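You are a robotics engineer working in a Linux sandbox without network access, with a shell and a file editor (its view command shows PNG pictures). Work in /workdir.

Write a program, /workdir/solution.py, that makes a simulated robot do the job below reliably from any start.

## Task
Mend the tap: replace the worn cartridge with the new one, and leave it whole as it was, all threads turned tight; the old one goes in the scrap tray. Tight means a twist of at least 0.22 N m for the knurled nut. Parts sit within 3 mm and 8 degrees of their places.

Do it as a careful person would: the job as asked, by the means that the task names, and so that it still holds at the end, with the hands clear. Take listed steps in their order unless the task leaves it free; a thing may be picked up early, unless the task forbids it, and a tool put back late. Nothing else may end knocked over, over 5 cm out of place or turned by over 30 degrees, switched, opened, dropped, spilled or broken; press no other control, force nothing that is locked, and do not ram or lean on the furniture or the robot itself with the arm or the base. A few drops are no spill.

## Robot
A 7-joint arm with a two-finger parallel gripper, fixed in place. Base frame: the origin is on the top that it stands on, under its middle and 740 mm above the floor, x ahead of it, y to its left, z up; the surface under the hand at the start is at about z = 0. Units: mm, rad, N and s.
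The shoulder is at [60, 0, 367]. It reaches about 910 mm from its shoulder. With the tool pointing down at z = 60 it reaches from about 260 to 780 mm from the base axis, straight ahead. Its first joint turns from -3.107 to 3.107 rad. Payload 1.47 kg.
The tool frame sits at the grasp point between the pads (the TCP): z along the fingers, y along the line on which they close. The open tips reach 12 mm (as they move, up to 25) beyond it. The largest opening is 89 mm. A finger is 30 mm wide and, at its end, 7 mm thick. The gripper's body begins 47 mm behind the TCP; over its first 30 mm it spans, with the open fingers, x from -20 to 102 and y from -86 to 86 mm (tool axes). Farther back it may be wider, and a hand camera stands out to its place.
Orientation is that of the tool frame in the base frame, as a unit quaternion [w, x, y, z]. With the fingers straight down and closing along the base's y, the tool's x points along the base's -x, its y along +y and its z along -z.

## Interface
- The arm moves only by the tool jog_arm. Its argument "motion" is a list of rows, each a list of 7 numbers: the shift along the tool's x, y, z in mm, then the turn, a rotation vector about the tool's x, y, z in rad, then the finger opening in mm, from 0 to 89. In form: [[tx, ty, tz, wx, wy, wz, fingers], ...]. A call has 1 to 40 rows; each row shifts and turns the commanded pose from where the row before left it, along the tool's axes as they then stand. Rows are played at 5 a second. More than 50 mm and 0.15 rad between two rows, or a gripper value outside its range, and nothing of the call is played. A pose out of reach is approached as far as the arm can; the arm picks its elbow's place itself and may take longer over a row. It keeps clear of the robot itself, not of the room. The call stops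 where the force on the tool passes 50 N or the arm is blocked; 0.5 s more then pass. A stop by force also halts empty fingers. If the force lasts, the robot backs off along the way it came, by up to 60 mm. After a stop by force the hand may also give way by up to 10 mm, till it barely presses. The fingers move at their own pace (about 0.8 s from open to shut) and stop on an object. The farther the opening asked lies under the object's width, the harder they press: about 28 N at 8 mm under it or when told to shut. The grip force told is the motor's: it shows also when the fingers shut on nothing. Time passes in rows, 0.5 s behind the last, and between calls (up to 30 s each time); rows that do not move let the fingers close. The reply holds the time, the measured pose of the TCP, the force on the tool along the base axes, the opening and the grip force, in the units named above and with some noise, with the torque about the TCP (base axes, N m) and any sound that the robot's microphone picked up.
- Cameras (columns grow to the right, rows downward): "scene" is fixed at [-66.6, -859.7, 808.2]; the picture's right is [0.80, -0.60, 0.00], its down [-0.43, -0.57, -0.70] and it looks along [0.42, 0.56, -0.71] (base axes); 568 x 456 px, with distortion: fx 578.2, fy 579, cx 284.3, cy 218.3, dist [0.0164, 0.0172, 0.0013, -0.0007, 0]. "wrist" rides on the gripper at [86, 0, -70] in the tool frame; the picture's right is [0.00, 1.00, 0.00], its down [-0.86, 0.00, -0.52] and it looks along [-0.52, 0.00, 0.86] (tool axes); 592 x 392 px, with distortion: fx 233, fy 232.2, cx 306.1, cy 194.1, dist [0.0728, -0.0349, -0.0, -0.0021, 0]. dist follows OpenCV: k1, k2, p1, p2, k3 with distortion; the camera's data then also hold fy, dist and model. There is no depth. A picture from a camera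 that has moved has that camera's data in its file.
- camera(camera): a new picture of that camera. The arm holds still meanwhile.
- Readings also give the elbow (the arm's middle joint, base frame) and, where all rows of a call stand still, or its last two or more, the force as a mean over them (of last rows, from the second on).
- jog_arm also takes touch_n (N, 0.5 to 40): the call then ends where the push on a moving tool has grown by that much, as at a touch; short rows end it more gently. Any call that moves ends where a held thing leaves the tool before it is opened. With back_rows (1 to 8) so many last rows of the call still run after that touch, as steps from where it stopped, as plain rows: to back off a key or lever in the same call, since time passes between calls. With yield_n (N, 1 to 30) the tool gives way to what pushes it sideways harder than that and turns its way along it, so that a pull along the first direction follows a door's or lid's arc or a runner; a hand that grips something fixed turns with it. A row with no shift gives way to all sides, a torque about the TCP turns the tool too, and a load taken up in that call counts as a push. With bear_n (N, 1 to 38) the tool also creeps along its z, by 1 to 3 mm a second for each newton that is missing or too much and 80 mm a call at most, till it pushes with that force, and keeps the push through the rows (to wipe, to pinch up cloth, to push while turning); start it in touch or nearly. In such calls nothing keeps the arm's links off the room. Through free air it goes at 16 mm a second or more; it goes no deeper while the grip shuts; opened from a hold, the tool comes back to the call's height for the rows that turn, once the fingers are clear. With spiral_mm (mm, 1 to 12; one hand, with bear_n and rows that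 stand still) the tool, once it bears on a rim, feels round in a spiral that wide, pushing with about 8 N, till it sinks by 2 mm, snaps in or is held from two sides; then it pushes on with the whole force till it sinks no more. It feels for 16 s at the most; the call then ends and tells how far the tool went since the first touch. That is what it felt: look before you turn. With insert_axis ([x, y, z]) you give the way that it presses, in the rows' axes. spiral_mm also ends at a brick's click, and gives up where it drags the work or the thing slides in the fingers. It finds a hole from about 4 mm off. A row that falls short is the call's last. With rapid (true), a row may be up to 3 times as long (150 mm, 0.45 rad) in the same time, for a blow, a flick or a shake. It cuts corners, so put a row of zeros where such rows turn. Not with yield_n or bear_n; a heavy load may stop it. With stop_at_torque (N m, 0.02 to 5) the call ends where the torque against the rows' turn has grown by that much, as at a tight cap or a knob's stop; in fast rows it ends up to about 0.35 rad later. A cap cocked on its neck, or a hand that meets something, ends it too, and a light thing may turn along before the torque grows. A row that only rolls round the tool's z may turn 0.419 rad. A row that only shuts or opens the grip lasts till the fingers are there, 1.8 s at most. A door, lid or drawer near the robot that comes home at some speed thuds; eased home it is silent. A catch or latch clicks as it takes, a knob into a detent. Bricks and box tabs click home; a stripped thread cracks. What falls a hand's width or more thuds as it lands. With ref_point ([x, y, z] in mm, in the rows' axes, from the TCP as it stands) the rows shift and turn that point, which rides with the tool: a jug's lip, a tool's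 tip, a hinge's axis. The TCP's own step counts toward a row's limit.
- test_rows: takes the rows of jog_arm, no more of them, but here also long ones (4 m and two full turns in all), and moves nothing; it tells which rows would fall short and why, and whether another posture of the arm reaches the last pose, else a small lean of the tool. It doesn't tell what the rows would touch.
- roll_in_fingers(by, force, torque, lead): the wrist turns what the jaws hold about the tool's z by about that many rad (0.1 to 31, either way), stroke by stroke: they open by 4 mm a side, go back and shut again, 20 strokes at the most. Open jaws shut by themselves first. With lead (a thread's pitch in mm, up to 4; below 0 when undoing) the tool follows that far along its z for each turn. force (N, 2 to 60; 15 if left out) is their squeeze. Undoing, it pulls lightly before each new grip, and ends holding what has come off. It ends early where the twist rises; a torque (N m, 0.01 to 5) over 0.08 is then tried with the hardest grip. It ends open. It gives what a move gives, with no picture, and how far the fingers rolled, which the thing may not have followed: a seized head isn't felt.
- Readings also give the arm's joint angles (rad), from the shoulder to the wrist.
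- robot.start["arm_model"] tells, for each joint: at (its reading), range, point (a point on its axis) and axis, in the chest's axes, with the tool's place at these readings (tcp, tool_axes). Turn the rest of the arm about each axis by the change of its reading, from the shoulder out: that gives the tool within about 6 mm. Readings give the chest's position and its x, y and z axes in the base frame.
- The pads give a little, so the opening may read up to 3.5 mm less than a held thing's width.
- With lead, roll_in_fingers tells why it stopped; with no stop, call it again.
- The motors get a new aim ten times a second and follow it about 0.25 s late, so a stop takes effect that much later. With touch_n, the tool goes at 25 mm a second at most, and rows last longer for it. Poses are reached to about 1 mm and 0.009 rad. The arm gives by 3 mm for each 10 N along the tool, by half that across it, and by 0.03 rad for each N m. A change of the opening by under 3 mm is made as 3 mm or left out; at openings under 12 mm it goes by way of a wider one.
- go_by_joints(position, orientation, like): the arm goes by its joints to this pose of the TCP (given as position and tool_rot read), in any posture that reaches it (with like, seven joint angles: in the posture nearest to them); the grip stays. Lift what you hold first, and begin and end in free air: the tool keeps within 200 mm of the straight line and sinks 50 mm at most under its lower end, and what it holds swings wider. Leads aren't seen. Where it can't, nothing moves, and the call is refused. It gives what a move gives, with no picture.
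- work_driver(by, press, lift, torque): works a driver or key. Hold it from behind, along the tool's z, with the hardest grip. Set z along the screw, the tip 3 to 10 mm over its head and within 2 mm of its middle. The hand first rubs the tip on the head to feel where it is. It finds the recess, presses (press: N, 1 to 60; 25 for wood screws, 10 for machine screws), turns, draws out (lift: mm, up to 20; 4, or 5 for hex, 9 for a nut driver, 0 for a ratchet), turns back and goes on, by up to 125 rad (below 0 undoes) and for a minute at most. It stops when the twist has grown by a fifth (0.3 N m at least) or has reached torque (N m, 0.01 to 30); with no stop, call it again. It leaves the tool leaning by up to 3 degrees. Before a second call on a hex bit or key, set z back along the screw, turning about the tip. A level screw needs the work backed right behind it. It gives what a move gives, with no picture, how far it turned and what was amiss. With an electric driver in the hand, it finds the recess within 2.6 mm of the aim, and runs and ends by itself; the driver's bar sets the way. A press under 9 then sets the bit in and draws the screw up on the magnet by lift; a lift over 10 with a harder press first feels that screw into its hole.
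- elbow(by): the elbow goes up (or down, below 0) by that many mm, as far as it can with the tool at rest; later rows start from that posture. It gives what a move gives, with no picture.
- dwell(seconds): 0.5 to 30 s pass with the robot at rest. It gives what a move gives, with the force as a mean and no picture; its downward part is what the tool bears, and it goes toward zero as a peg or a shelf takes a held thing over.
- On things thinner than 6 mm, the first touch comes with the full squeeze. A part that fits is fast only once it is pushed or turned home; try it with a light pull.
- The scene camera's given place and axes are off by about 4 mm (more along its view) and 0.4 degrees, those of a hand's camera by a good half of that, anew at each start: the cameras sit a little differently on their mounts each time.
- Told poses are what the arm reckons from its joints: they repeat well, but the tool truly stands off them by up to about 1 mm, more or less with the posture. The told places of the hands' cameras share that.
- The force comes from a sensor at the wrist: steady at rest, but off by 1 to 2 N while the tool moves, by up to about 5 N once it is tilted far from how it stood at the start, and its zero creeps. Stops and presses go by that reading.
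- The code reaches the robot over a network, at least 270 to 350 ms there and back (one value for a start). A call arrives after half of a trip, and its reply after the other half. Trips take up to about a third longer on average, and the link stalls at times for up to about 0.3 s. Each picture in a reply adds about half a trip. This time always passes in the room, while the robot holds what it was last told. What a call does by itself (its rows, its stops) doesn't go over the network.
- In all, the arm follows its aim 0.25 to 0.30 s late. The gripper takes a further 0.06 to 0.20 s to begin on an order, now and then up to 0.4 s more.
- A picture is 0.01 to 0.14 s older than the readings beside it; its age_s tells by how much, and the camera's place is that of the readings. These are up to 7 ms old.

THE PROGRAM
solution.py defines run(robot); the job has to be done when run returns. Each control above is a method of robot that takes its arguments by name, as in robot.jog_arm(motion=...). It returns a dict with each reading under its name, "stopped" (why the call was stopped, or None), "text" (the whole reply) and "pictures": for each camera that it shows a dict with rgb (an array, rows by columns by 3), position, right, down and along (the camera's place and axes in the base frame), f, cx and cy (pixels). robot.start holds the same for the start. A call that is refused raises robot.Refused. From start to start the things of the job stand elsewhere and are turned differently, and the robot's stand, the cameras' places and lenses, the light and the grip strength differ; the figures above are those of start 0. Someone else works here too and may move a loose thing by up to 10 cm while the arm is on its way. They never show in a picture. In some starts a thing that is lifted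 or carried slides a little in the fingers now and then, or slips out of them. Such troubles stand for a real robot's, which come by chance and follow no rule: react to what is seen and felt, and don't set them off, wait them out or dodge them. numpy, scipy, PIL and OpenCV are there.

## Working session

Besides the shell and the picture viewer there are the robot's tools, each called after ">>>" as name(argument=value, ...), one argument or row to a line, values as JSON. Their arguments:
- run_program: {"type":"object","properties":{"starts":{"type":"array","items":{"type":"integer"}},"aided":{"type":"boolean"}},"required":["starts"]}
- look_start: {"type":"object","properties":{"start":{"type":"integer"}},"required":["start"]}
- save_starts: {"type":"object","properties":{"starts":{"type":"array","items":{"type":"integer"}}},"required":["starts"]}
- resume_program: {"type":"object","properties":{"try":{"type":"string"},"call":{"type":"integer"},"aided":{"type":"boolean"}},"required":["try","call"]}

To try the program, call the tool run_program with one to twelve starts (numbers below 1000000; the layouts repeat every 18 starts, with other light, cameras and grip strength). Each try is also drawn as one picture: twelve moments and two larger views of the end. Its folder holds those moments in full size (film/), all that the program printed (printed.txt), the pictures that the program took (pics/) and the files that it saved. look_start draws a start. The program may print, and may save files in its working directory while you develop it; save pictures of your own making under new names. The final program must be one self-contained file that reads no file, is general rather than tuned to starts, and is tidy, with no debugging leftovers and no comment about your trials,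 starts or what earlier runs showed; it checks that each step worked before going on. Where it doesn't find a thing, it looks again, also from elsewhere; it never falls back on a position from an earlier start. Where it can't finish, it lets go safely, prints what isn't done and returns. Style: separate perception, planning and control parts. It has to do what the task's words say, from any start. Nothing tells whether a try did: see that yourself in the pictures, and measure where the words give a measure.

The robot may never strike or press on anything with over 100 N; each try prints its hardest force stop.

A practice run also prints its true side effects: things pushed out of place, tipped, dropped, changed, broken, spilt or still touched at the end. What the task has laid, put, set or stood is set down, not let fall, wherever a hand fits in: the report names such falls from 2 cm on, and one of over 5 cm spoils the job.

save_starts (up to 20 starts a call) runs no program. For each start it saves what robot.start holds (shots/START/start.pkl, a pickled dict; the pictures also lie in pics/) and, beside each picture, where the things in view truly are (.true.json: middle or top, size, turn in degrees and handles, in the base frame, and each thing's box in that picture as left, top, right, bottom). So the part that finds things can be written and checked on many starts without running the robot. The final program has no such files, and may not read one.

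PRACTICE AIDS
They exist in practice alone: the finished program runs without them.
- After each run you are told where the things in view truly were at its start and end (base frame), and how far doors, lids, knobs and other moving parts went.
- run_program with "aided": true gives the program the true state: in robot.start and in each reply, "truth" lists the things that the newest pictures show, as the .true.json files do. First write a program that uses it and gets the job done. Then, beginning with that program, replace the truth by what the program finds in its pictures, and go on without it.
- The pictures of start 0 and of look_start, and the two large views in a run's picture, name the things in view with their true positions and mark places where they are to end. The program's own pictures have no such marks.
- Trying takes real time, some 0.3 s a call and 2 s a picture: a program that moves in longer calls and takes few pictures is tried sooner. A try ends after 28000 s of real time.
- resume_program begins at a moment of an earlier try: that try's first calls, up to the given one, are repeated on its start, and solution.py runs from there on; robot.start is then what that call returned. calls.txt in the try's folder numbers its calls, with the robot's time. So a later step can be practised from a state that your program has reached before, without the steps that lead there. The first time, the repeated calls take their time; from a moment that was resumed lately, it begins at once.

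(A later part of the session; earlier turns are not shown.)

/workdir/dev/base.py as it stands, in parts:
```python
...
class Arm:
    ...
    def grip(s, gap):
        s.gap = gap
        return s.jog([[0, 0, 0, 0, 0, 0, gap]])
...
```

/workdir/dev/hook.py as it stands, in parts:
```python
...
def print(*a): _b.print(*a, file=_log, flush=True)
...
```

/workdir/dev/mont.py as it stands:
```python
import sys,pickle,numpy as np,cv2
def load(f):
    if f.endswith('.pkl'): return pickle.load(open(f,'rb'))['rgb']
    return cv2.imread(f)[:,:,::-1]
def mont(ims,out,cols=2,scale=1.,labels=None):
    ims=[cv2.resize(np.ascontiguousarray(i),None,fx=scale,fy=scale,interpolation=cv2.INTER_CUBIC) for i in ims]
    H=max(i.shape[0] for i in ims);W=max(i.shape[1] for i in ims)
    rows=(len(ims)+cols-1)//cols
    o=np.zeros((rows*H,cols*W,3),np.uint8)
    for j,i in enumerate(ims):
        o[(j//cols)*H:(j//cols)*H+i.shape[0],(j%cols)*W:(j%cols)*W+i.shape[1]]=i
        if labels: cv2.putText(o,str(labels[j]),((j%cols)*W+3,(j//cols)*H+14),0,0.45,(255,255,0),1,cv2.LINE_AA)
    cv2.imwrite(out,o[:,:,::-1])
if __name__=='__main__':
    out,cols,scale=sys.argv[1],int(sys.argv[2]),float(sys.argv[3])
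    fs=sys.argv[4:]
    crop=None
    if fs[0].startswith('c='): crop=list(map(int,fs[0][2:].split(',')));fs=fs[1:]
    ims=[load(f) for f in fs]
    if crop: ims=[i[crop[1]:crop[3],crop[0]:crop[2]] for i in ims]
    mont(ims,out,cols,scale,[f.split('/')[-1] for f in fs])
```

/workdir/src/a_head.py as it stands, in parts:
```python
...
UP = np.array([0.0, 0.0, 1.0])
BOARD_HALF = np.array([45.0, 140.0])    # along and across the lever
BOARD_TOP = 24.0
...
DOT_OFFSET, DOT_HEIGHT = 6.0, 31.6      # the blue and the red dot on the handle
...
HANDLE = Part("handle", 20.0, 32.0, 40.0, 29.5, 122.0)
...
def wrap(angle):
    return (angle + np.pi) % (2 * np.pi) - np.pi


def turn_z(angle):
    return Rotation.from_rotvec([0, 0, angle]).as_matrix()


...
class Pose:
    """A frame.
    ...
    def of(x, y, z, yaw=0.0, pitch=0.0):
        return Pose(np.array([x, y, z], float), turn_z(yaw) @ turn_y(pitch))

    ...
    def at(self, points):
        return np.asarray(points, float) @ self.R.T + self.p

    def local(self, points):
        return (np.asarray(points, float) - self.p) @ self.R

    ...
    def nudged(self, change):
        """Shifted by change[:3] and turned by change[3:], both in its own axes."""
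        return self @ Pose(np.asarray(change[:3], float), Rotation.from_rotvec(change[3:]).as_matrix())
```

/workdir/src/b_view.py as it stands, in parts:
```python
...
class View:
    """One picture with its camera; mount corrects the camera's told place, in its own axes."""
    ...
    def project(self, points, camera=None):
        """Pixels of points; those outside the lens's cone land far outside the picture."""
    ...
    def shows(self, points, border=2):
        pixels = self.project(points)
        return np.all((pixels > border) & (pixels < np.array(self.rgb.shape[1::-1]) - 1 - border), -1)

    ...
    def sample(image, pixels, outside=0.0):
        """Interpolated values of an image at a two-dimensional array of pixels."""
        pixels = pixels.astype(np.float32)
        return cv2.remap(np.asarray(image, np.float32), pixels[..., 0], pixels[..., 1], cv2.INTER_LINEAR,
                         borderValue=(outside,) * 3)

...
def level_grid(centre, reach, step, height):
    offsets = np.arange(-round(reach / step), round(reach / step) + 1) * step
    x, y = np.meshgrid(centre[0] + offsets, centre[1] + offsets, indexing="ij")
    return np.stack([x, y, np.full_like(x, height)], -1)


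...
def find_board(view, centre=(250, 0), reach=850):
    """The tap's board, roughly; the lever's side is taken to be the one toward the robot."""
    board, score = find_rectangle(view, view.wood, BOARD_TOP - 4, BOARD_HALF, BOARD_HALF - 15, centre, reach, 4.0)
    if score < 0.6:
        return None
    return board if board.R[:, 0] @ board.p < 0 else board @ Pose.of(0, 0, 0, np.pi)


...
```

>>> run_program(
  starts=[0,1,2,3,6,7,8,9,11,12,15,16],
  aided=true,
)

```text
start 0: the program ran to its end; ended at 42 s after 26 calls; force stops 0; side effects: none; picture: runs/020_start0/film.png
truly, at the start (base frame, mm): new cartridge middle [476.0, -621.0, 33.0], turned 119.0 degrees; dome cover middle [325.0, -500.0, 104.0], turned -90.0 degrees; tap handle middle [298.0, -500.0, 138.0], turned -90.0 degrees; scrap top [282.0, -183.0, 4.0], turned -122.0 degrees; scrap tray middle [282.0, -183.0, 13.0], turned -122.0 degrees; tap leaflet middle [532.0, -188.0, 133.0], turned -88.0 degrees
truly, at the end (base frame, mm): new cartridge middle [476.0, -621.0, 33.0], turned 119.0 degrees; dome cover middle [325.0, -500.0, 104.0], turned -90.0 degrees; tap handle middle [298.0, -500.0, 138.0], turned -90.0 degrees; scrap top [282.0, -183.0, 4.0], turned -122.0 degrees; scrap tray middle [282.0, -183.0, 13.0], turned -122.0 degrees; tap leaflet middle [532.0, -188.0, 133.0], turned -88.0 degrees

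start 1: the program ran to its end; ended at 56 s after 32 calls; force stops 0; side effects: none; picture: runs/020_start1/film.png
truly, at the start (base frame, mm): new cartridge middle [47.0, -221.0, 33.0], turned -10.0 degrees; dome cover middle [200.0, -325.0, 104.0], turned 180.0 degrees; tap handle middle [200.0, -298.0, 138.0], turned 180.0 degrees; scrap top [375.0, -216.0, 4.0], turned 146.0 degrees; scrap tray middle [375.0, -216.0, 13.0], turned 146.0 degrees; tap leaflet middle [293.0, -514.0, 133.0], turned -177.0 degrees
truly, at the end (base frame, mm): new cartridge middle [47.0, -221.0, 33.0], turned -10.0 degrees; dome cover middle [200.0, -325.0, 104.0], turned 180.0 degrees; tap handle middle [200.0, -298.0, 138.0], turned 180.0 degrees; scrap top [375.0, -216.0, 4.0], turned 146.0 degrees; tap leaflet middle [293.0, -514.0, 133.0], turned -177.0 degrees; scrap tray middle [375.0, -216.0, 13.0], turned 146.0 degrees

start 2: the program ran to its end; ended at 45 s after 30 calls; force stops 0; side effects: none; picture: runs/020_start2/film.png
truly, at the start (base frame, mm): new cartridge middle [366.0, 421.0, 33.0], turned -74.0 degrees; dome cover middle [442.0, 265.0, 104.0], turned -135.0 degrees; tap handle middle [423.0, 285.0, 138.0], turned -135.0 degrees; scrap top [560.0, 487.0, 4.0], turned -163.0 degrees; tap leaflet middle [649.0, 236.0, 133.0], turned -131.0 degrees; tool box lid middle [318.0, -247.0, 167.0], turned to -0.0 degrees (shut 0.0, open 105.0)
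truly, at the end (base frame, mm): new cartridge middle [366.0, 421.0, 33.0], turned -74.0 degrees; dome cover middle [442.0, 265.0, 104.0], turned -135.0 degrees; tap handle middle [423.0, 284.0, 138.0], turned -135.0 degrees; scrap top [560.0, 487.0, 4.0], turned -163.0 degrees; tap leaflet middle [649.0, 236.0, 133.0], turned -131.0 degrees; scrap tray middle [560.0, 487.0, 13.0], turned -163.0 degrees
truly, parts that move: tool box lid turns from 0 (shut) to 105 (open) degrees: -0 at the start, -0 to -0 on the way, -0 at the end

start 3: the program ran to its end; ended at 39 s after 24 calls; force stops 0; side effects: none; picture: runs/020_start3/film.png
truly, at the start (base frame, mm): new cartridge middle [480.0, -446.0, 33.0], turned -35.0 degrees; dome cover middle [400.0, -325.0, 104.0], turned 180.0 degrees; tap handle middle [400.0, -298.0, 138.0], turned 180.0 degrees; scrap top [640.0, -244.0, 4.0], turned -151.0 degrees
truly, at the end (base frame, mm): new cartridge middle [480.0, -446.0, 33.0], turned -35.0 degrees; dome cover middle [400.0, -325.0, 104.0], turned 180.0 degrees; tap handle middle [400.0, -298.0, 138.0], turned 180.0 degrees; scrap top [640.0, -244.0, 4.0], turned -151.0 degrees; scrap tray middle [640.0, -244.0, 13.0], turned -151.0 degrees; tap leaflet middle [628.0, -606.0, 133.0], turned -179.0 degrees

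start 6: the program ran to its end; ended at 39 s after 25 calls; force stops 0; side effects: none; picture: runs/020_start6/film.png
truly, at the start (base frame, mm): new cartridge middle [405.0, -6.0, 33.0], turned -123.0 degrees; dome cover middle [325.0, 200.0, 104.0], turned -90.0 degrees; tap handle middle [298.0, 200.0, 138.0], turned -90.0 degrees; scrap top [290.0, 452.0, 4.0], turned -51.0 degrees; tap leaflet middle [486.0, 315.0, 133.0], turned -89.0 degrees; scrap tray middle [290.0, 452.0, 13.0], turned -51.0 degrees
truly, at the end (base frame, mm): new cartridge middle [405.0, -6.0, 33.0], turned -123.0 degrees; dome cover middle [325.0, 200.0, 104.0], turned -90.0 degrees; tap handle middle [298.0, 200.0, 138.0], turned -90.0 degrees; scrap top [290.0, 452.0, 4.0], turned -51.0 degrees; tap leaflet middle [486.0, 315.0, 133.0], turned -89.0 degrees; scrap tray middle [290.0, 452.0, 13.0], turned -51.0 degrees

start 7: the program ran to its end; ended at 53 s after 31 calls; force stops 0; side effects: none; picture: runs/020_start7/film.png
truly, at the start (base frame, mm): new cartridge middle [425.0, 54.0, 33.0], turned 172.0 degrees; dome cover middle [442.0, -18.0, 104.0], turned -135.0 degrees; tap handle middle [423.0, 2.0, 138.0], turned -135.0 degrees; scrap top [545.0, 247.0, 4.0], turned -134.0 degrees; tool box lid middle [318.0, -530.0, 167.0], turned to -0.0 degrees (shut 0.0, open 105.0)
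truly, at the end (base frame, mm): new cartridge middle [425.0, 54.0, 33.0], turned 172.0 degrees; dome cover middle [442.0, -18.0, 104.0], turned -135.0 degrees; tap handle middle [423.0, 1.0, 138.0], turned -135.0 degrees; scrap top [545.0, 247.0, 4.0], turned -134.0 degrees; tap leaflet middle [749.0, 41.0, 133.0], turned -137.0 degrees; scrap tray middle [545.0, 247.0, 13.0], turned -134.0 degrees
truly, parts that move: tool box lid turns from 0 (shut) to 105 (open) degrees: -0 at the start, -0 to -0 on the way, -0 at the end

start 8: the program ran to its end; ended at 53 s after 31 calls; force stops 0; side effects: none; picture: runs/020_start8/film.png
truly, at the start (base frame, mm): new cartridge middle [706.0, 92.0, 33.0], turned -73.0 degrees; dome cover middle [550.0, 275.0, 104.0], turned 0.0 degrees; tap handle middle [550.0, 248.0, 138.0], turned 0.0 degrees; scrap top [297.0, 328.0, 4.0], turned 9.0 degrees; scrap tray middle [297.0, 328.0, 13.0], turned 9.0 degrees
truly, at the end (base frame, mm): new cartridge middle [706.0, 92.0, 33.0], turned -73.0 degrees; dome cover middle [550.0, 275.0, 104.0], turned 0.0 degrees; tap handle middle [550.0, 248.0, 138.0], turned 0.0 degrees; scrap top [297.0, 328.0, 4.0], turned 9.0 degrees; tap leaflet middle [404.0, 532.0, 133.0], turned 2.0 degrees; scrap tray middle [297.0, 328.0, 13.0], turned 9.0 degrees

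start 9: the program ran to its end; ended at 45 s after 30 calls; force stops 0; side effects: none; picture: runs/020_start9/film.png
truly, at the start (base frame, mm): new cartridge middle [377.0, -91.0, 33.0], turned -75.0 degrees; dome cover middle [301.0, -18.0, 104.0], turned -135.0 degrees; tap handle middle [281.0, 2.0, 138.0], turned -135.0 degrees; scrap top [382.0, 246.0, 4.0], turned -147.0 degrees; tap leaflet middle [636.0, 108.0, 133.0], turned -130.0 degrees; scrap tray middle [382.0, 246.0, 13.0], turned -147.0 degrees
truly, at the end (base frame, mm): new cartridge middle [377.0, -91.0, 33.0], turned -75.0 degrees; dome cover middle [301.0, -18.0, 104.0], turned -135.0 degrees; tap handle middle [281.0, 2.0, 138.0], turned -135.0 degrees; scrap top [382.0, 246.0, 4.0], turned -147.0 degrees; scrap tray middle [382.0, 246.0, 13.0], turned -147.0 degrees; tap leaflet middle [636.0, 108.0, 133.0], turned -130.0 degrees

start 11: the program ran to its end; ended at 41 s after 27 calls; force stops 0; side effects: none; picture: runs/020_start11/film.png
truly, at the start (base frame, mm): new cartridge middle [578.0, -9.0, 33.0], turned 134.0 degrees; dome cover middle [583.0, 195.0, 104.0], turned -135.0 degrees; tap handle middle [564.0, 214.0, 138.0], turned -135.0 degrees; scrap top [632.0, 419.0, 4.0], turned -146.0 degrees; tool box lid middle [459.0, -317.0, 167.0], turned to -0.0 degrees (shut 0.0, open 105.0)
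truly, at the end (base frame, mm): new cartridge middle [578.0, -9.0, 33.0], turned 134.0 degrees; dome cover middle [583.0, 195.0, 104.0], turned -135.0 degrees; tap handle middle [564.0, 214.0, 138.0], turned -135.0 degrees; scrap top [632.0, 419.0, 4.0], turned -146.0 degrees; scrap tray middle [632.0, 419.0, 13.0], turned -146.0 degrees; tap leaflet middle [983.0, 259.0, 133.0], turned -144.0 degrees
truly, parts that move: tool box lid turns from 0 (shut) to 105 (open) degrees: -0 at the start, -0 to -0 on the way, -0 at the end

start 12: the program ran to its end; ended at 55 s after 31 calls; force stops 0; side effects: none; picture: runs/020_start12/film.png
truly, at the start (base frame, mm): new cartridge middle [153.0, -348.0, 33.0], turned 54.0 degrees; dome cover middle [200.0, -225.0, 104.0], turned 180.0 degrees; tap handle middle [200.0, -198.0, 138.0], turned 180.0 degrees; scrap top [511.0, -171.0, 4.0], turned 147.0 degrees; tap leaflet middle [437.0, -421.0, 133.0], turned -169.0 degrees; scrap tray middle [511.0, -171.0, 13.0], turned 147.0 degrees
truly, at the end (base frame, mm): new cartridge middle [153.0, -348.0, 33.0], turned 54.0 degrees; dome cover middle [200.0, -225.0, 104.0], turned 180.0 degrees; tap handle middle [200.0, -198.0, 138.0], turned 180.0 degrees; scrap top [511.0, -171.0, 4.0], turned 147.0 degrees; tap leaflet middle [437.0, -421.0, 133.0], turned -169.0 degrees; scrap tray middle [511.0, -171.0, 13.0], turned 147.0 degrees
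truly, parts that move: tool box lid turns from 0 (shut) to 105 (open) degrees: -0 at the start, -0 to -0 on the way, -0 at the end

start 15: the program ran to its end; ended at 43 s after 28 calls; force stops 0; side effects: none; picture: runs/020_start15/film.png
truly, at the start (base frame, mm): new cartridge middle [177.0, 298.0, 33.0], turned 72.0 degrees; dome cover middle [325.0, 500.0, 104.0], turned -90.0 degrees; tap handle middle [298.0, 500.0, 138.0], turned -90.0 degrees; scrap top [219.0, 761.0, 4.0], turned -90.0 degrees
truly, at the end (base frame, mm): new cartridge middle [177.0, 298.0, 33.0], turned 72.0 degrees; dome cover middle [325.0, 500.0, 104.0], turned -90.0 degrees; tap handle middle [298.0, 500.0, 138.0], turned -90.0 degrees; scrap top [219.0, 761.0, 4.0], turned -90.0 degrees; scrap tray middle [219.0, 761.0, 13.0], turned -90.0 degrees; tap leaflet middle [528.0, 814.0, 133.0], turned -74.0 degrees

start 16: the program ran to its end; ended at 41 s after 26 calls; force stops 0; side effects: none; picture: runs/020_start16/film.png
truly, at the start (base frame, mm): new cartridge middle [210.0, -112.0, 33.0], turned -170.0 degrees; dome cover middle [442.0, -18.0, 104.0], turned -135.0 degrees; tap handle middle [423.0, 2.0, 138.0], turned -135.0 degrees; scrap top [657.0, 234.0, 4.0], turned -133.0 degrees
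truly, at the end (base frame, mm): new cartridge middle [210.0, -112.0, 33.0], turned -170.0 degrees; dome cover middle [442.0, -18.0, 104.0], turned -135.0 degrees; tap handle middle [423.0, 2.0, 138.0], turned -135.0 degrees; scrap top [657.0, 234.0, 4.0], turned -133.0 degrees; tap leaflet middle [728.0, -12.0, 133.0], turned -124.0 degrees; scrap tray middle [657.0, 234.0, 13.0], turned -133.0 degrees
```

```bash
cd /workdir; for i in 0 1 8 12; do cat runs/020_start$i/log.txt | cut -c1-160; done; ls runs/020_start0; python3 dev/mont.py /tmp/m.png 4 0.8 runs/020_start1/00*.pkl runs/020_start12/00*.pkl
```

```text
 [ 0.08781654  0.10201007 -0.4       ] 2.061 2.0667000335931025
 [-0.44253367 -0.19806576 -0.6       ] 0.653 0.6181299662281763
 [-0.29176014  0.43823778 -0.6       ] -0.387 -0.3325852505948812
 [-0.3  0.5  0.1] 0.773 0.6979595651400743
 [-0.5  0.8  0.1] 2.114 2.0979595651400738
grip [ 324.9 -500.   152. ] [ 0.02 -0.13  0.03]
 [-0.1  0.2 -0.9] -2.409 -2.693858820437594
 [ 0.7 -0.4  0.6] -0.967 -1.0339759248656257
 [-0.68286846 -0.07554871 -1.3       ] -0.672 -0.6733228465329653
 [ 0.7  0.5 -0.4] -1.319 -1.3182255122080953
 [-0.2  0.2  0.5] -2.681 -2.718225512208095
grip [ 200.1 -325.1  152.5] [-0.2   0.41  0.47]
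 [-0.2 -0.2 -0.4] 1.553 2.036088671154719
 [ 0.0423086  -0.45806663 -0.6       ] 0.264 0.5905975659217737
 [ 0.3  0.9 -0.4] 0.009 -0.3745851642040261
 [ 0.4  0.3 -0.3] 0.265 0.6684114484741261
 [ 0.3  0.  -0.1] 1.506 2.0684114484741265
grip [549.9 275.4 153. ] [-1.04 -0.05  2.84]
 [ 0.71543981 -0.15940575 -0.6       ] -2.066 -2.538504987497649
 [ 0.  -0.5  0.7] -0.702 -0.828091861912402
 [-0.6705849   0.87644095 -0.1       ] -0.017 -0.6293898385925383
 [-0.7  0.4  0.5] -0.539 -1.1798997672951477
 [-0.5 -0.3  0.9] -1.752 -2.5798997672951476
grip [ 200.  -224.9  152.5] [ 0.11 -0.05 -0.04]
001_run.pkl
002_run.pkl
003_run.pkl
004_run.pkl
005_run.pkl
006_run.pkl
007_run.pkl
008_run.pkl
calls.txt
film
film.png
log.txt
pics
printed.txt
solution.py
start.pkl
```

View /tmp/m.png

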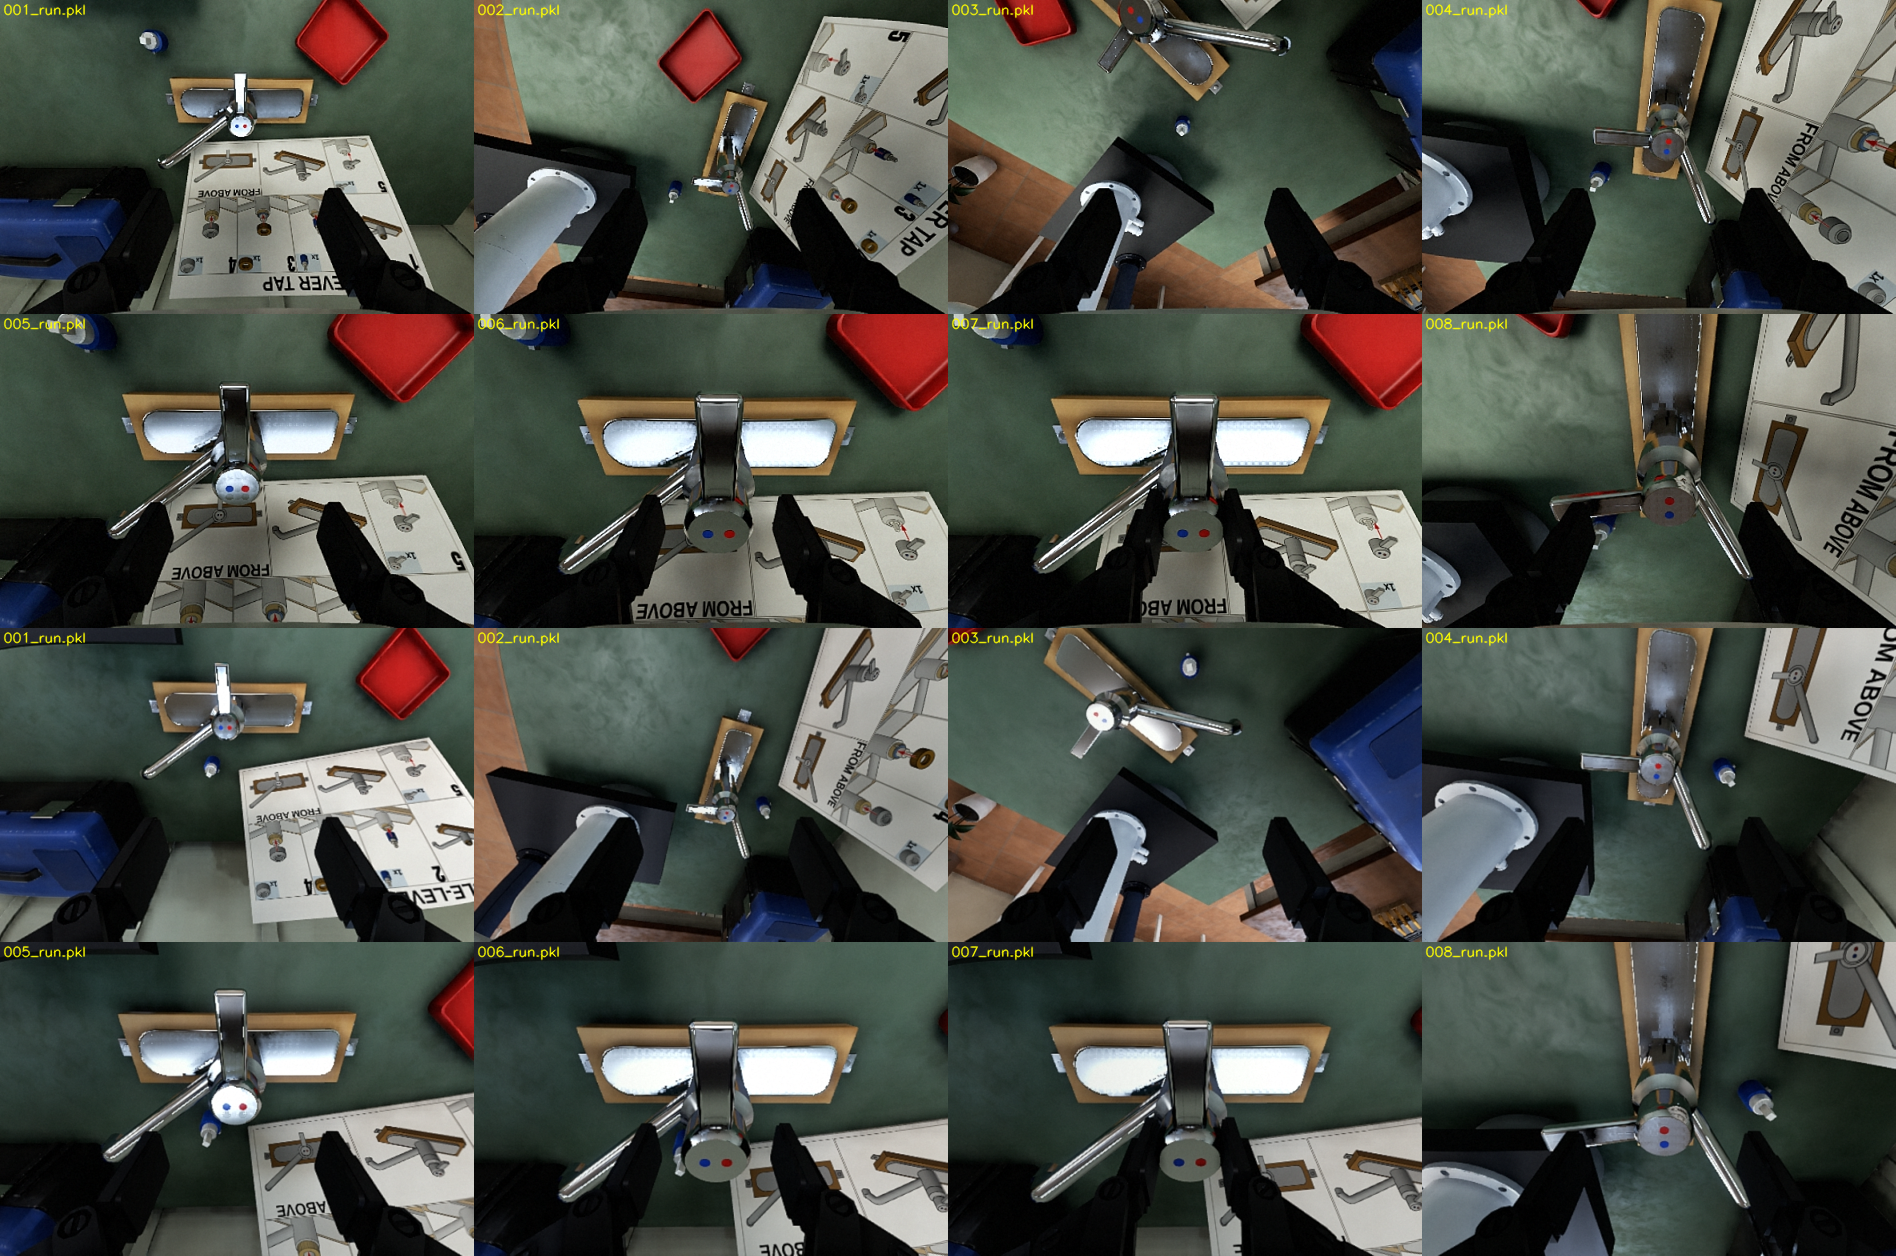

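```bash
cd /workdir; cat > src/c_fit.py <<'EOF'


# An outline is a line on a thing across which one colour channel falls off, going outward.
CHANNELS = {"grey": (1 / 3, 1 / 3, 1 / 3), "wood": (1.0, 0.0, 0.0), "red": (1.0, -0.5, -0.5),
            "blue": (-0.5, -0.5, 1.0), "yellow": (0.5, 0.5, -1.0)}


@dataclass
class Outline:
    points: np.ndarray
    along: np.ndarray
    outward: np.ndarray
    channel: str
    either_way: bool = False    # the channel may also rise
    weight: float = 1.0

    def only(self, keep):
        return replace(self, points=self.points[keep], along=self.along[keep], outward=self.outward[keep])


def circle(centre, radius, channel, count=48, inward=False, **more):
    angles = np.linspace(0, 2 * np.pi, count, endpoint=False)
    radial = np.column_stack([np.cos(angles), np.sin(angles), np.zeros(count)])
    return Outline(centre + radius * radial, np.cross(UP, radial), -radial if inward else radial, channel, **more)


def segment(start, end, outward, channel, count, **more):
    start, end = np.array(start, float), np.array(end, float)
    along = (end - start) / np.linalg.norm(end - start)
    return Outline(np.linspace(start, end, count), np.tile(along, (count, 1)), np.tile(outward, (count, 1)),
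                   channel, **more)


def dot_outlines(height):
    return [circle([0, -DOT_OFFSET, height], 3.0, "red", 16, weight=1.5),
            circle([0, DOT_OFFSET, height], 3.0, "blue", 16, weight=1.5)]


def tap_outlines(eye):
    """The handle's dots, and those top edges of the board that stand out clearly from eye."""
    outlines = dot_outlines(HANDLE.home + DOT_HEIGHT)
    for axis in (0, 1):
        for sign in (-1, 1):
            outward, along = sign * np.eye(3)[axis], np.eye(3)[1 - axis]
            middle = outward * BOARD_HALF[axis] + UP * BOARD_TOP
            span = along * (BOARD_HALF[1 - axis] - 8)
            slant = (eye - middle) @ outward / (eye[2] - BOARD_TOP)
            if not -0.01 < slant < 0.3:
                edge = segment(middle - span, middle + span, outward, "wood", 20 if axis else 40)
                outlines.append(edge.only(np.abs(edge.points[:, 1]) > 45))
    return outlines


class Edges:
    """Where the picture has the edges that belong to the outlines of a thing near a pose."""

    def __init__(self, view, pose, outlines, reach, camera=None):
        steps = np.arange(-reach - 1.5, reach + 1.6, 0.5)
        found = []
        for outline in outlines:
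            pixels, along, outward = (view.project(pose.at(outline.points + shift), camera)
                                      for shift in (0, 0.5 * outline.along, 0.5 * outline.outward))
            normals = (along - pixels)[:, ::-1] * [1, -1]
            normals /= np.linalg.norm(normals, axis=1, keepdims=True) + 1e-9
            normals *= np.sign(np.sum(normals * (outward - pixels), 1))[:, None]
            profile = view.sample(view.rgb, pixels[:, None] + steps[:, None] * normals[:, None]) @ CHANNELS[outline.channel]
            fall = (profile[:, :-4] + profile[:, 1:-3] - profile[:, 3:-1] - profile[:, 4:]) / 2
            fall = np.abs(fall) if outline.either_way else fall
            offsets = steps[2:-2]
            peak = 1 + np.argmax((fall * (1 - 0.4 * (offsets / (reach + 0.5)) ** 2))[:, 1:-1], 1)
            before, top, after = (fall[np.arange(len(peak)), peak + k] for k in (-1, 0, 1))
            offset = offsets[peak] + 0.25 * np.clip((after - before) / (2 * top - before - after + 1e-6), -1, 1)
            clear = (top > 5) & (top >= before) & (top >= after) & view.shows(pose.at(outline.points), reach + 3)
            found.append((outline.points, pixels + offset[:, None] * normals, normals,
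                          clear * np.clip(top / 15, 0, 1) * outline.weight))
        self.view = view
        self.points, self.pixels, self.normals, self.weights = map(np.concatenate, zip(*found))

    def misses(self, pose, camera=None):
        return np.sum((self.view.project(pose.at(self.points), camera) - self.pixels) * self.normals, 1)

    def support(self, pose, camera=None):
        """The share of the outlines that the picture bears out."""
        return np.mean((self.weights > 0) & (np.abs(self.misses(pose, camera)) < 0.8))


def solve(misses, spread):
    """The change that makes the misses (in pixels) least; spread tells what change to expect."""
    spread = np.asarray(spread, float)

    def terms(scaled):
        miss = misses(scaled * spread) / 0.4
        return np.append(np.sign(miss) * np.sqrt(np.log1p(miss ** 2)), scaled)
    return least_squares(terms, np.zeros(len(spread)), method="lm", max_nfev=30 * len(spread)).x * spread


def calibrate(views, tap):
    """Fits the tap's place and the wrist camera's mount to views of the whole tap."""
    mount = np.zeros(6)
    for reach in (6, 4, 2, 2):
        edges = [Edges(view, tap, tap_outlines(tap.local(view.told.p)), reach, view.told.nudged(mount))
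                 for view in views]

        def changed(change):
            return tap @ Pose.of(*change[:2], 0, change[2]), mount + change[3:]

        def misses(change):
            pose, trial = changed(change)
            return np.concatenate([e.weights * e.misses(pose, e.view.told.nudged(trial)) for e in edges]) / (reach / 2)
        tap, mount = changed(solve(misses, [10, 10, 0.05, 3, 3, 3, 0.006, 0.006, 0.006]))
    return tap, mount, [e.support(tap, e.view.told.nudged(mount)) for e in edges]


def find_dots(views, centre, reach, height):
    """Best place for the handle's pair of dots at a height: their middle and yaw, and a score."""
    grid = level_grid(centre, reach, 1.0, height)
    marks = []
    for view in views:
        log = view.sample(view.log, view.project(grid))
        spots = cv2.GaussianBlur(log, (0, 0), 1.3) - cv2.GaussianBlur(log, (0, 0), 5.0)
        marks.append([spots[..., 0] - spots[..., 1:].max(-1), spots[..., 2] - spots[..., :2].max(-1)])
    red, blue = np.mean(marks, 0)
    best = (None, -np.inf)
    for yaw in np.radians(np.arange(0, 360, 10)):
        dx, dy, _ = turn_z(yaw) @ [0, DOT_OFFSET, 0]
        score = np.minimum(*(cv2.warpAffine(image, np.array([[1, 0, sign * dy], [0, 1, sign * dx]]), image.shape[::-1])
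                             for image, sign in ((red, 1), (blue, -1))))
        index = np.unravel_index(score.argmax(), score.shape)
        if score[index] > best[1]:
            best = (Pose.of(*grid[index], yaw), score[index])
    return best
EOF
cat > dev/lib.py <<'EOF'
import pickle,json,time,sys,glob,re
sys.path.insert(0,'dev')
from mont import mont
exec(''.join(open(f).read() for f in sorted(glob.glob('src/[a-d]_*.py'))))
np.set_printoptions(precision=2,suppress=True,linewidth=200)
def L(f): return pickle.load(open(f,'rb'))
def V(f,mount=None):
    d=L(f); v=View(d,d.get('mount',np.zeros(6)) if mount is None else mount); v.truth={t['name']:t for t in d.get('truth') or []}; v.d=d
    v.hand=Pose(*d['hand']) if 'hand' in d else Pose(d['tcp'],d['R']*[1,-1,-1]); v.f=f
    return v
def show(view,pose,outlines,size=70,scale=4,edges=None,centre=None):
    c=view.project(pose.at(np.mean(np.concatenate([o.points for o in outlines]),0)) if centre is None else centre).round().astype(int)
    M=np.array([[scale,0,-(c[0]-size)*scale],[0,scale,-(c[1]-size)*scale]],float)
    im=cv2.warpAffine(view.rgb.astype(np.uint8),M,(2*size*scale,2*size*scale),flags=cv2.INTER_CUBIC)
    for o in outlines:
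        for p in view.project(pose.at(o.points)): cv2.circle(im,tuple(np.round((M@[*p,1])*16).astype(int)),16,(255,0,255),-1,cv2.LINE_AA,4)
    if edges is not None:
        for p,w in zip(edges.pixels,edges.weights):
            if w>0: cv2.circle(im,tuple(np.round((M@[*p,1])*16).astype(int)),14,(0,255,255),-1,cv2.LINE_AA,4)
    return im
EOF
cat > dev/t2.py <<'EOF'
exec(open('dev/lib.py').read())
for d in sorted(glob.glob('runs/020_*')):
    vs=[V(f) for f in sorted(glob.glob(d+'/00*.pkl'))]; t=time.time()
    tap=find_board(View(L(d+'/start.pkl')['pictures']['scene']))
    b=find_board(vs[0],tap.p,220)
    dots,sc=find_dots([vs[4]],b.p,30,153.6)
    tap0=Pose.of(*dots.p[:2],0,b.yaw)
    tr=vs[4].truth['dome cover']; grip=vs[6].hand
    out=[]
    for sel in ([0,1,2,3,4],[0,1,2,3,4,5,7]):
        tap,mount,sup=calibrate([vs[i] for i in sel],tap0)
        out.append(f"err {tap.local(np.array([*tr['centre'][:2],0.]))[:2]} grip-y {tap.local(grip.p)[1]:.2f} yaw {np.degrees(wrap(tap.yaw-np.radians(tr['yaw']-90))):.2f}")
    print(d[9:],round(sc,2),round(np.degrees(wrap(dots.yaw-b.yaw))),*out,mount[:3],mount[3:]*1000,np.array(sup),'%.1fs'%(time.time()-t))
EOF
python3 dev/t2.py
```

```text
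start0 0.51 0 err [ 0.6  -0.77] grip-y -0.77 yaw 0.02 err [ 0.68 -0.78] grip-y -0.78 yaw 0.04 [-1.27  1.85  1.66] [-1.73  4.99  0.36] [0.92 0.79 0.33 0.72 0.82 0.9  0.51] 0.9s
start1 0.55 0 err [1.7  0.34] grip-y 0.24 yaw 0.08 err [1.53 0.49] grip-y 0.39 yaw 0.19 [-0.76  1.85 -1.04] [-2.82  6.04 -2.67] [0.9  0.78 0.56 0.72 0.87 0.79 0.37] 1.1s
start11 0.49 4 err [ 0.88 -1.36] grip-y -0.79 yaw -0.07 err [ 0.68 -1.  ] grip-y -0.43 yaw -0.01 [-0.24  0.36 -3.3 ] [-2.12 -0.44  1.42] [0.88 0.82 0.31 0.72 0.86 0.88 0.44] 1.0s
start12 0.34 0 err [-0.97 -0.72] grip-y -0.72 yaw -0.04 err [-0.81 -0.69] grip-y -0.69 yaw -0.05 [1.58 1.43 0.66] [-4.47  1.27  1.82] [0.83 0.68 0.67 0.66 0.79 0.79 0.48] 1.0s
start15 0.49 0 err [ 0.68 -0.98] grip-y -0.58 yaw -0.18 err [ 0.54 -0.79] grip-y -0.39 yaw -0.13 [-1.87  0.28 -9.79] [-3.64  2.33  3.16] [0.91 0.74 0.31 0.69 0.85 0.83 0.38] 1.0s
start16 0.43 6 err [-0.63  0.73] grip-y 0.66 yaw 0.08 err [-0.42  0.47] grip-y 0.40 yaw -0.11 [ 1.48  0.8  -1.33] [-3.29  6.57  0.1 ] [0.88 0.76 0.63 0.64 0.83 0.83 0.41] 0.9s
start2 0.49 -4 err [-0.52  0.47] grip-y 0.82 yaw -0.03 err [-0.55  0.53] grip-y 0.88 yaw -0.01 [-1.42  3.55 -7.25] [-2.89  4.37  0.07] [0.76 0.83 0.31 0.67 0.86 0.83 0.53] 1.0s
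start3 0.53 0 err [0.06 1.95] grip-y 1.65 yaw 0.16 err [-0.04  1.73] grip-y 1.43 yaw 0.14 [ 1.47  3.41 -2.33] [ 1.    1.51 -3.35] [0.86 0.73 0.29 0.69 0.78 0.83 0.52] 1.2s
start6 0.59 0 err [-0.91 -0.13] grip-y -0.23 yaw -0.09 err [-0.92 -0.17] grip-y -0.27 yaw -0.08 [ 2.23 -0.47 -4.1 ] [ 1.25 -0.29 -0.71] [0.74 0.65 0.8  0.7  0.68 0.72 0.42] 1.1s
start7 0.45 -4 err [-0.25  0.05] grip-y -0.30 yaw 0.04 err [-0.3   0.02] grip-y -0.34 yaw 0.04 [1.31 0.25 4.9 ] [-2.34 -4.41 -0.15] [0.83 0.65 0.6  0.64 0.71 0.68 0.35] 1.0s
start8 0.5 0 err [-1.72  0.33] grip-y 0.22 yaw -0.07 err [-1.58  0.13] grip-y 0.03 yaw -0.08 [1.41 2.39 2.09] [-2.91 -1.34 -0.87] [0.84 0.76 0.29 0.65 0.89 0.87 0.44] 1.0s
start9 0.44 -6 err [ 0.1  -0.35] grip-y -0.13 yaw -0.01 err [ 0.12 -0.26] grip-y -0.05 yaw 0.02 [ 0.97  3.75 -6.55] [1.72 6.57 0.6 ] [0.8  0.71 0.82 0.7  0.71 0.78 0.48] 1.0s
```

```bash
cd /workdir; cat > dev/t3.py <<'EOF'
exec(open('dev/lib.py').read())
def cal(views, tap, sp):
    mount = np.zeros(6); f0=views[0].focal.copy(); c0=views[0].centre.copy(); k=np.zeros(3)
    def setk(k):
        for v in views: v.focal=f0*(1+k[0]); v.centre=c0+k[1:]
    for reach in (6, 4, 2, 2):
        setk(k)
        edges = [Edges(view, tap, tap_outlines(tap.local(view.told.p)), reach, view.told.nudged(mount)) for view in views]
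        def changed(change): return tap.nudged(change[:6]), mount + change[6:12]
        def misses(change):
            pose, trial = changed(change); setk(k+change[12:])
            return np.concatenate([e.weights * e.misses(pose, e.view.told.nudged(trial)) for e in edges]) / (reach / 2)
        ch=solve(misses, sp); tap, mount = changed(ch); k=k+ch[12:]
    setk(k); ms=[e.misses(tap,e.view.told.nudged(mount))[e.weights>0.9] for e in edges]; setk(np.zeros(3))
    return tap, mount,k,[np.median(np.abs(m)) for m in ms]
e=1e-6
for name,sp in (('plain',[10,10,e,e,e,.05,3,3,5,.006,.006,.006,e,e,e]),('tilt',[10,10,1,.003,.003,.05,3,3,5,.006,.006,.006,e,e,e]),('tilt+f',[10,10,1,.003,.003,.05,3,3,5,.006,.006,.006,.01,2,2])):
  print(name); E=[]
  for d in sorted(glob.glob('runs/020_*')):
    vs=[V(f) for f in sorted(glob.glob(d+'/00*.pkl'))]; t=time.time()
    tr=vs[4].truth['dome cover']; grip=vs[6].hand
    b=Pose.of(*tr['centre'][:2],0,np.radians(tr['yaw']-90))
    dots,sc=find_dots([vs[4]],b.p,30,153.6)
    tap,mount,k,ms=cal([vs[i] for i in [0,1,2,3,4,5,7]],Pose.of(*dots.p[:2],0,b.yaw),sp)
    err=b.local(tap.at([0,0,125]))-[0,0,125]; E.append(err)
    print(d[9:].ljust(8),err,'tilt',(b.R.T@tap.R[:,2])[:2]*1000,mount[:3],mount[3:]*1000,k*[100,1,1],np.array(ms))
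  print(np.sqrt(np.mean(np.square(E),0)))
EOF
python3 dev/t3.py
```

```text
plain
start0   [-0.67  0.79  0.  ] tilt [-0. -0.] [-1.25  1.85  1.64] [-1.69  4.91  0.44] [-0.  0. -0.] [0.16 0.1  0.09 0.1  0.2  0.14 0.28]
start1   [-1.55 -0.44  0.  ] tilt [ 0. -0.] [-0.95  1.75 -1.  ] [-3.15  6.36 -2.02] [-0.  0. -0.] [0.18 0.24 0.16 0.36 0.21 0.22 0.58]
start11  [-0.69  1.05  0.  ] tilt [-0.  0.] [-0.19  0.43 -3.31] [-1.99 -0.63  1.41] [-0.  0. -0.] [0.17 0.11 0.39 0.17 0.23 0.21 0.2 ]
start12  [0.81 0.71 0.  ] tilt [-0.  0.] [1.56 1.45 0.66] [-4.42  1.27  1.62] [-0.  0. -0.] [0.17 0.18 0.26 0.21 0.25 0.19 0.24]
start15  [-0.54  0.8   0.  ] tilt [ 0. -0.] [-1.91  0.29 -9.79] [-3.61  2.46  3.13] [ 0.  0. -0.] [0.16 0.19 0.15 0.15 0.23 0.12 0.38]
start16  [ 0.43 -0.45 -0.  ] tilt [-0.  0.] [ 1.45  0.82 -1.32] [-3.11  6.65 -0.06] [-0.  0. -0.] [0.22 0.41 0.08 0.23 0.32 0.15 0.22]
start2   [ 0.54 -0.53  0.  ] tilt [-0. -0.] [-1.41  3.55 -7.27] [-2.9   4.32  0.15] [-0.  0. -0.] [0.22 0.11 0.09 0.14 0.14 0.24 0.19]
start3   [ 0.05 -1.75 -0.  ] tilt [0. 0.] [ 1.44  3.41 -2.29] [ 1.04  1.53 -3.31] [0. 0. 0.] [0.17 0.1  0.08 0.1  0.2  0.12 0.25]
start6   [0.92 0.19 0.  ] tilt [ 0. -0.] [ 2.21 -0.39 -4.07] [ 1.46 -0.19 -0.71] [0. 0. 0.] [0.26 0.2  0.14 0.14 0.17 0.13 0.27]
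start7   [ 0.3  -0.02  0.  ] tilt [0. 0.] [1.32 0.21 4.82] [-2.47 -4.44 -0.17] [0. 0. 0.] [0.2  0.13 0.12 0.16 0.19 0.16 0.21]
start8   [ 1.59 -0.14  0.  ] tilt [-0.  0.] [1.42 2.4  2.09] [-2.86 -1.35 -0.89] [-0.  0. -0.] [0.26 0.16 0.15 0.12 0.26 0.09 0.36]
start9   [-0.09  0.25  0.  ] tilt [-0.  0.] [ 0.78  3.74 -6.56] [1.68 7.03 0.77] [-0.  0.  0.] [0.14 0.12 0.2  0.1  0.18 0.13 0.13]
[0.83 0.75 0.  ]
tilt
start0   [-0.77  0.74  0.13] tilt [-1.08 -1.11] [-1.19  2.06  1.54] [-1.19  4.34  0.54] [-0.  0. -0.] [0.19 0.14 0.1  0.08 0.21 0.14 0.28]
start1   [-1.42 -0.73 -0.26] tilt [ 1.72 -2.8 ] [-0.28  1.43 -0.86] [-3.83  4.8  -4.62] [-0.  0.  0.] [0.22 0.3  0.36 0.21 0.11 0.23 0.27]
start11  [-0.68  0.98 -0.02] tilt [-0.55 -0.33] [-0.24  0.33 -3.34] [-2.13 -0.43  1.1 ] [-0.  0. -0.] [0.18 0.12 0.44 0.17 0.23 0.16 0.19]
start12  [0.63 0.59 0.98] tilt [-2.62 -0.24] [ 1.78  1.84 -0.22] [-4.49  1.1   0.37] [-0.  0. -0.] [0.15 0.15 0.22 0.18 0.23 0.15 0.19]
start15  [-0.48  0.66 -0.45] tilt [ 0.45 -1.64] [-1.65 -0.08 -9.55] [-3.96  1.48  2.87] [ 0.  0. -0.] [0.15 0.16 0.21 0.16 0.17 0.13 0.21]
start16  [ 0.41 -0.46 -0.42] tilt [-1.55  0.17] [ 1.42  0.66 -0.96] [-2.76  7.   -0.75] [-0.  0. -0.] [0.19 0.3  0.13 0.21 0.2  0.15 0.19]
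start2   [ 0.52 -0.52 -0.47] tilt [-0.92 -0.19] [-1.42  3.35 -6.9 ] [-2.75  4.29 -0.2 ] [-0.  0.  0.] [0.22 0.11 0.09 0.14 0.1  0.18 0.21]
start3   [ 0.03 -1.71 -0.27] tilt [0.23 1.37] [ 1.29  3.38 -1.95] [ 1.47  2.19 -3.02] [0. 0. 0.] [0.13 0.09 0.07 0.1  0.19 0.13 0.24]
start6   [0.96 0.24 0.18] tilt [2.21 0.18] [ 2.15 -0.36 -4.23] [ 1.   -0.14 -0.05] [ 0.  0. -0.] [0.19 0.19 0.08 0.11 0.17 0.13 0.21]
start7   [0.26 0.08 0.4 ] tilt [0.81 1.57] [1.24 0.57 4.61] [-2.15 -3.95  0.54] [-0.  0. -0.] [0.19 0.13 0.08 0.13 0.13 0.14 0.22]
start8   [ 1.63 -0.08 -0.24] tilt [-1.66  1.14] [1.38 2.29 2.25] [-2.55 -1.13  0.32] [ 0.  0. -0.] [0.18 0.13 0.34 0.11 0.16 0.12 0.39]
start9   [-0.06  0.21 -0.82] tilt [-0.06 -0.17] [ 0.8   3.26 -5.89] [1.54 6.91 0.88] [-0.  0. -0.] [0.14 0.13 0.2  0.12 0.15 0.15 0.13]
[0.81 0.73 0.47]
tilt+f
start0   [-0.81  0.67 -0.41] tilt [-0.31 -1.88] [-1.06  1.94  2.18] [6.22 3.44 1.22] [ 0.08 -0.01 -1.73] [0.15 0.08 0.08 0.09 0.18 0.08 0.27]
start1   [-1.37 -0.89 -0.11] tilt [ 2.57 -0.65] [-0.81  1.51 -0.69] [ 6.64 12.59 -6.65] [ 0.11  1.26 -2.47] [0.25 0.49 0.12 0.16 0.19 0.13 0.35]
start11  [-0.75  1.14  0.09] tilt [ 1.82 -1.15] [-0.37  0.52 -3.4 ] [ 6.58 -7.83  2.28] [ 0.27 -1.96 -2.2 ] [0.23 0.14 0.33 0.2  0.19 0.13 0.35]
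start12  [0.63 0.65 1.25] tilt [-1.11  0.82] [ 1.62  2.09 -0.36] [3.48 1.33 1.49] [ 0.17 -0.15 -1.93] [0.16 0.13 0.16 0.21 0.24 0.13 0.18]
start15  [-0.53  0.74 -0.45] tilt [ 0.61 -3.15] [ -1.69  -0.14 -10.11] [-1.36 -4.39  3.16] [ 0.3  -1.48 -0.72] [0.15 0.13 0.19 0.16 0.15 0.14 0.22]
start16  [ 0.37 -0.46 -0.36] tilt [-0.84 -0.11] [ 1.48  0.73 -0.66] [-0.59  5.52 -0.23] [-0.1  -0.31 -0.58] [0.24 0.39 0.12 0.19 0.21 0.13 0.24]
start2   [ 0.44 -0.46 -0.36] tilt [-0.65 -0.42] [-1.35  3.41 -7.13] [ 2.49  1.29 -0.25] [ 0.18 -0.74 -1.35] [0.22 0.1  0.09 0.18 0.11 0.14 0.2 ]
start3   [ 0.1  -1.76 -0.24] tilt [0.4  0.66] [ 1.17  3.21 -2.47] [-0.25  1.41 -2.73] [ 0.16 -0.25  0.3 ] [0.15 0.11 0.07 0.12 0.2  0.13 0.3 ]
start6   [0.92 0.24 0.12] tilt [ 2.32 -0.94] [ 2.19 -0.64 -5.1 ] [ 1.51 -4.51  0.14] [ 0.45 -1.09 -0.36] [0.16 0.17 0.07 0.1  0.16 0.13 0.21]
start7   [0.25 0.11 0.25] tilt [1.29 1.18] [1.2  0.54 4.91] [-0.57 -5.04  0.58] [ 0.   -0.32 -0.41] [0.16 0.11 0.09 0.15 0.15 0.13 0.34]
start8   [ 1.64 -0.12  0.03] tilt [-0.88  2.17] [1.37 2.27 1.36] [3.33 2.26 0.77] [ 0.4   0.87 -1.61] [0.13 0.11 0.42 0.11 0.14 0.13 0.26]
start9   [-0.14  0.23 -0.57] tilt [ 0.42 -0.6 ] [ 0.79  3.33 -6.31] [2.94 2.29 1.7 ] [ 0.22 -1.23 -0.47] [0.11 0.08 0.15 0.11 0.16 0.1  0.15]
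[0.8  0.77 0.47]
```

```bash
cd /workdir; grep grip runs/020_*/log.txt; cat > dev/t4.py <<'EOF'
exec(open('dev/lib.py').read())
ims=[]
for d in ('runs/020_start3','runs/020_start8','runs/020_start0','runs/020_start2'):
    vs=[V(f) for f in sorted(glob.glob(d+'/00*.pkl'))]
    tr=vs[4].truth['dome cover']; b=Pose.of(*tr['centre'][:2],0,np.radians(tr['yaw']-90))
    dots,sc=find_dots([vs[4]],b.p,30,153.6)
    tap,mount,sup=calibrate([vs[i] for i in [0,1,2,3,4,5,7]],Pose.of(*dots.p[:2],0,b.yaw))
    v=V(vs[6].f,mount); g=v.d['gap']/2
    print(d,vs[5].hand.p,v.hand.p,tap.p, v.hand.local(v.told.p), (v.hand.R.T@v.told.R).round(3).ravel())
    ol=[segment([11,s*g,-24],[11,s*g,10],[0,-s,0],'grey',20) for s in (-1,1)]+[segment([x,0,-24],[x,0,10],[0,1,0],'grey',20) for x in (11,)]
    ims.append(show(v,v.hand,ol,80,3))
mont(ims,'/tmp/m.png',4,1)
EOF
python3 dev/t4.py
```

```text
runs/020_start0/log.txt:grip [ 324.9 -500.   152. ] [ 0.02 -0.13  0.03]
runs/020_start1/log.txt:grip [ 200.1 -325.1  152.5] [-0.2   0.41  0.47]
runs/020_start11/log.txt:grip [582.8 194.4 151.8] [-0.78 -2.54  0.84]
runs/020_start12/log.txt:grip [ 200.  -224.9  152.5] [ 0.11 -0.05 -0.04]
runs/020_start15/log.txt:grip [325.1 499.6 151.9] [ 0.18 -0.39  0.32]
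runs/020_start16/log.txt:grip [442.2 -18.1 152.3] [-0.27  0.23  0.78]
runs/020_start2/log.txt:grip [442.  264.5 152.1] [0.07 0.19 0.21]
runs/020_start3/log.txt:grip [ 400.3 -324.9  151.8] [ 2.74 -0.05  0.02]
runs/020_start6/log.txt:grip [324.6 200.1 152.1] [-0.37 -0.15  0.07]
runs/020_start7/log.txt:grip [442.  -17.5 151.9] [0.28 0.29 0.28]
runs/020_start8/log.txt:grip [549.9 275.4 153. ] [-1.04 -0.05  2.84]
runs/020_start9/log.txt:grip [300.6 -17.9 152.6] [0.24 0.1  0.34]
runs/020_start3 [ 399.8 -325.2  151.6] [ 400.3 -324.9  151.8] [ 401.73 -324.96    0.  ] [86.1  -0.82 70.76] [-0.   -0.86 -0.52 -1.    0.   -0.    0.    0.52 -0.86]
runs/020_start8 [549.9 275.5 153. ] [549.9 275.4 153. ] [549.87 273.42   0.  ] [86.5   0.21 70.56] [ 0.   -0.86 -0.52 -1.   -0.    0.   -0.    0.52 -0.86]
runs/020_start0 [ 324.9 -500.1  151.8] [ 324.9 -500.   152. ] [ 325.68 -500.78    0.  ] [84.78  0.47 70.61] [-0.   -0.86 -0.52 -1.   -0.    0.   -0.    0.52 -0.86]
runs/020_start2 [441.7 264.2 152.1] [442.  264.5 152.1] [441.98 265.75   0.  ] [85.92 -0.57 70.54] [ 0.   -0.86 -0.52 -1.   -0.   -0.   -0.    0.52 -0.86]
```

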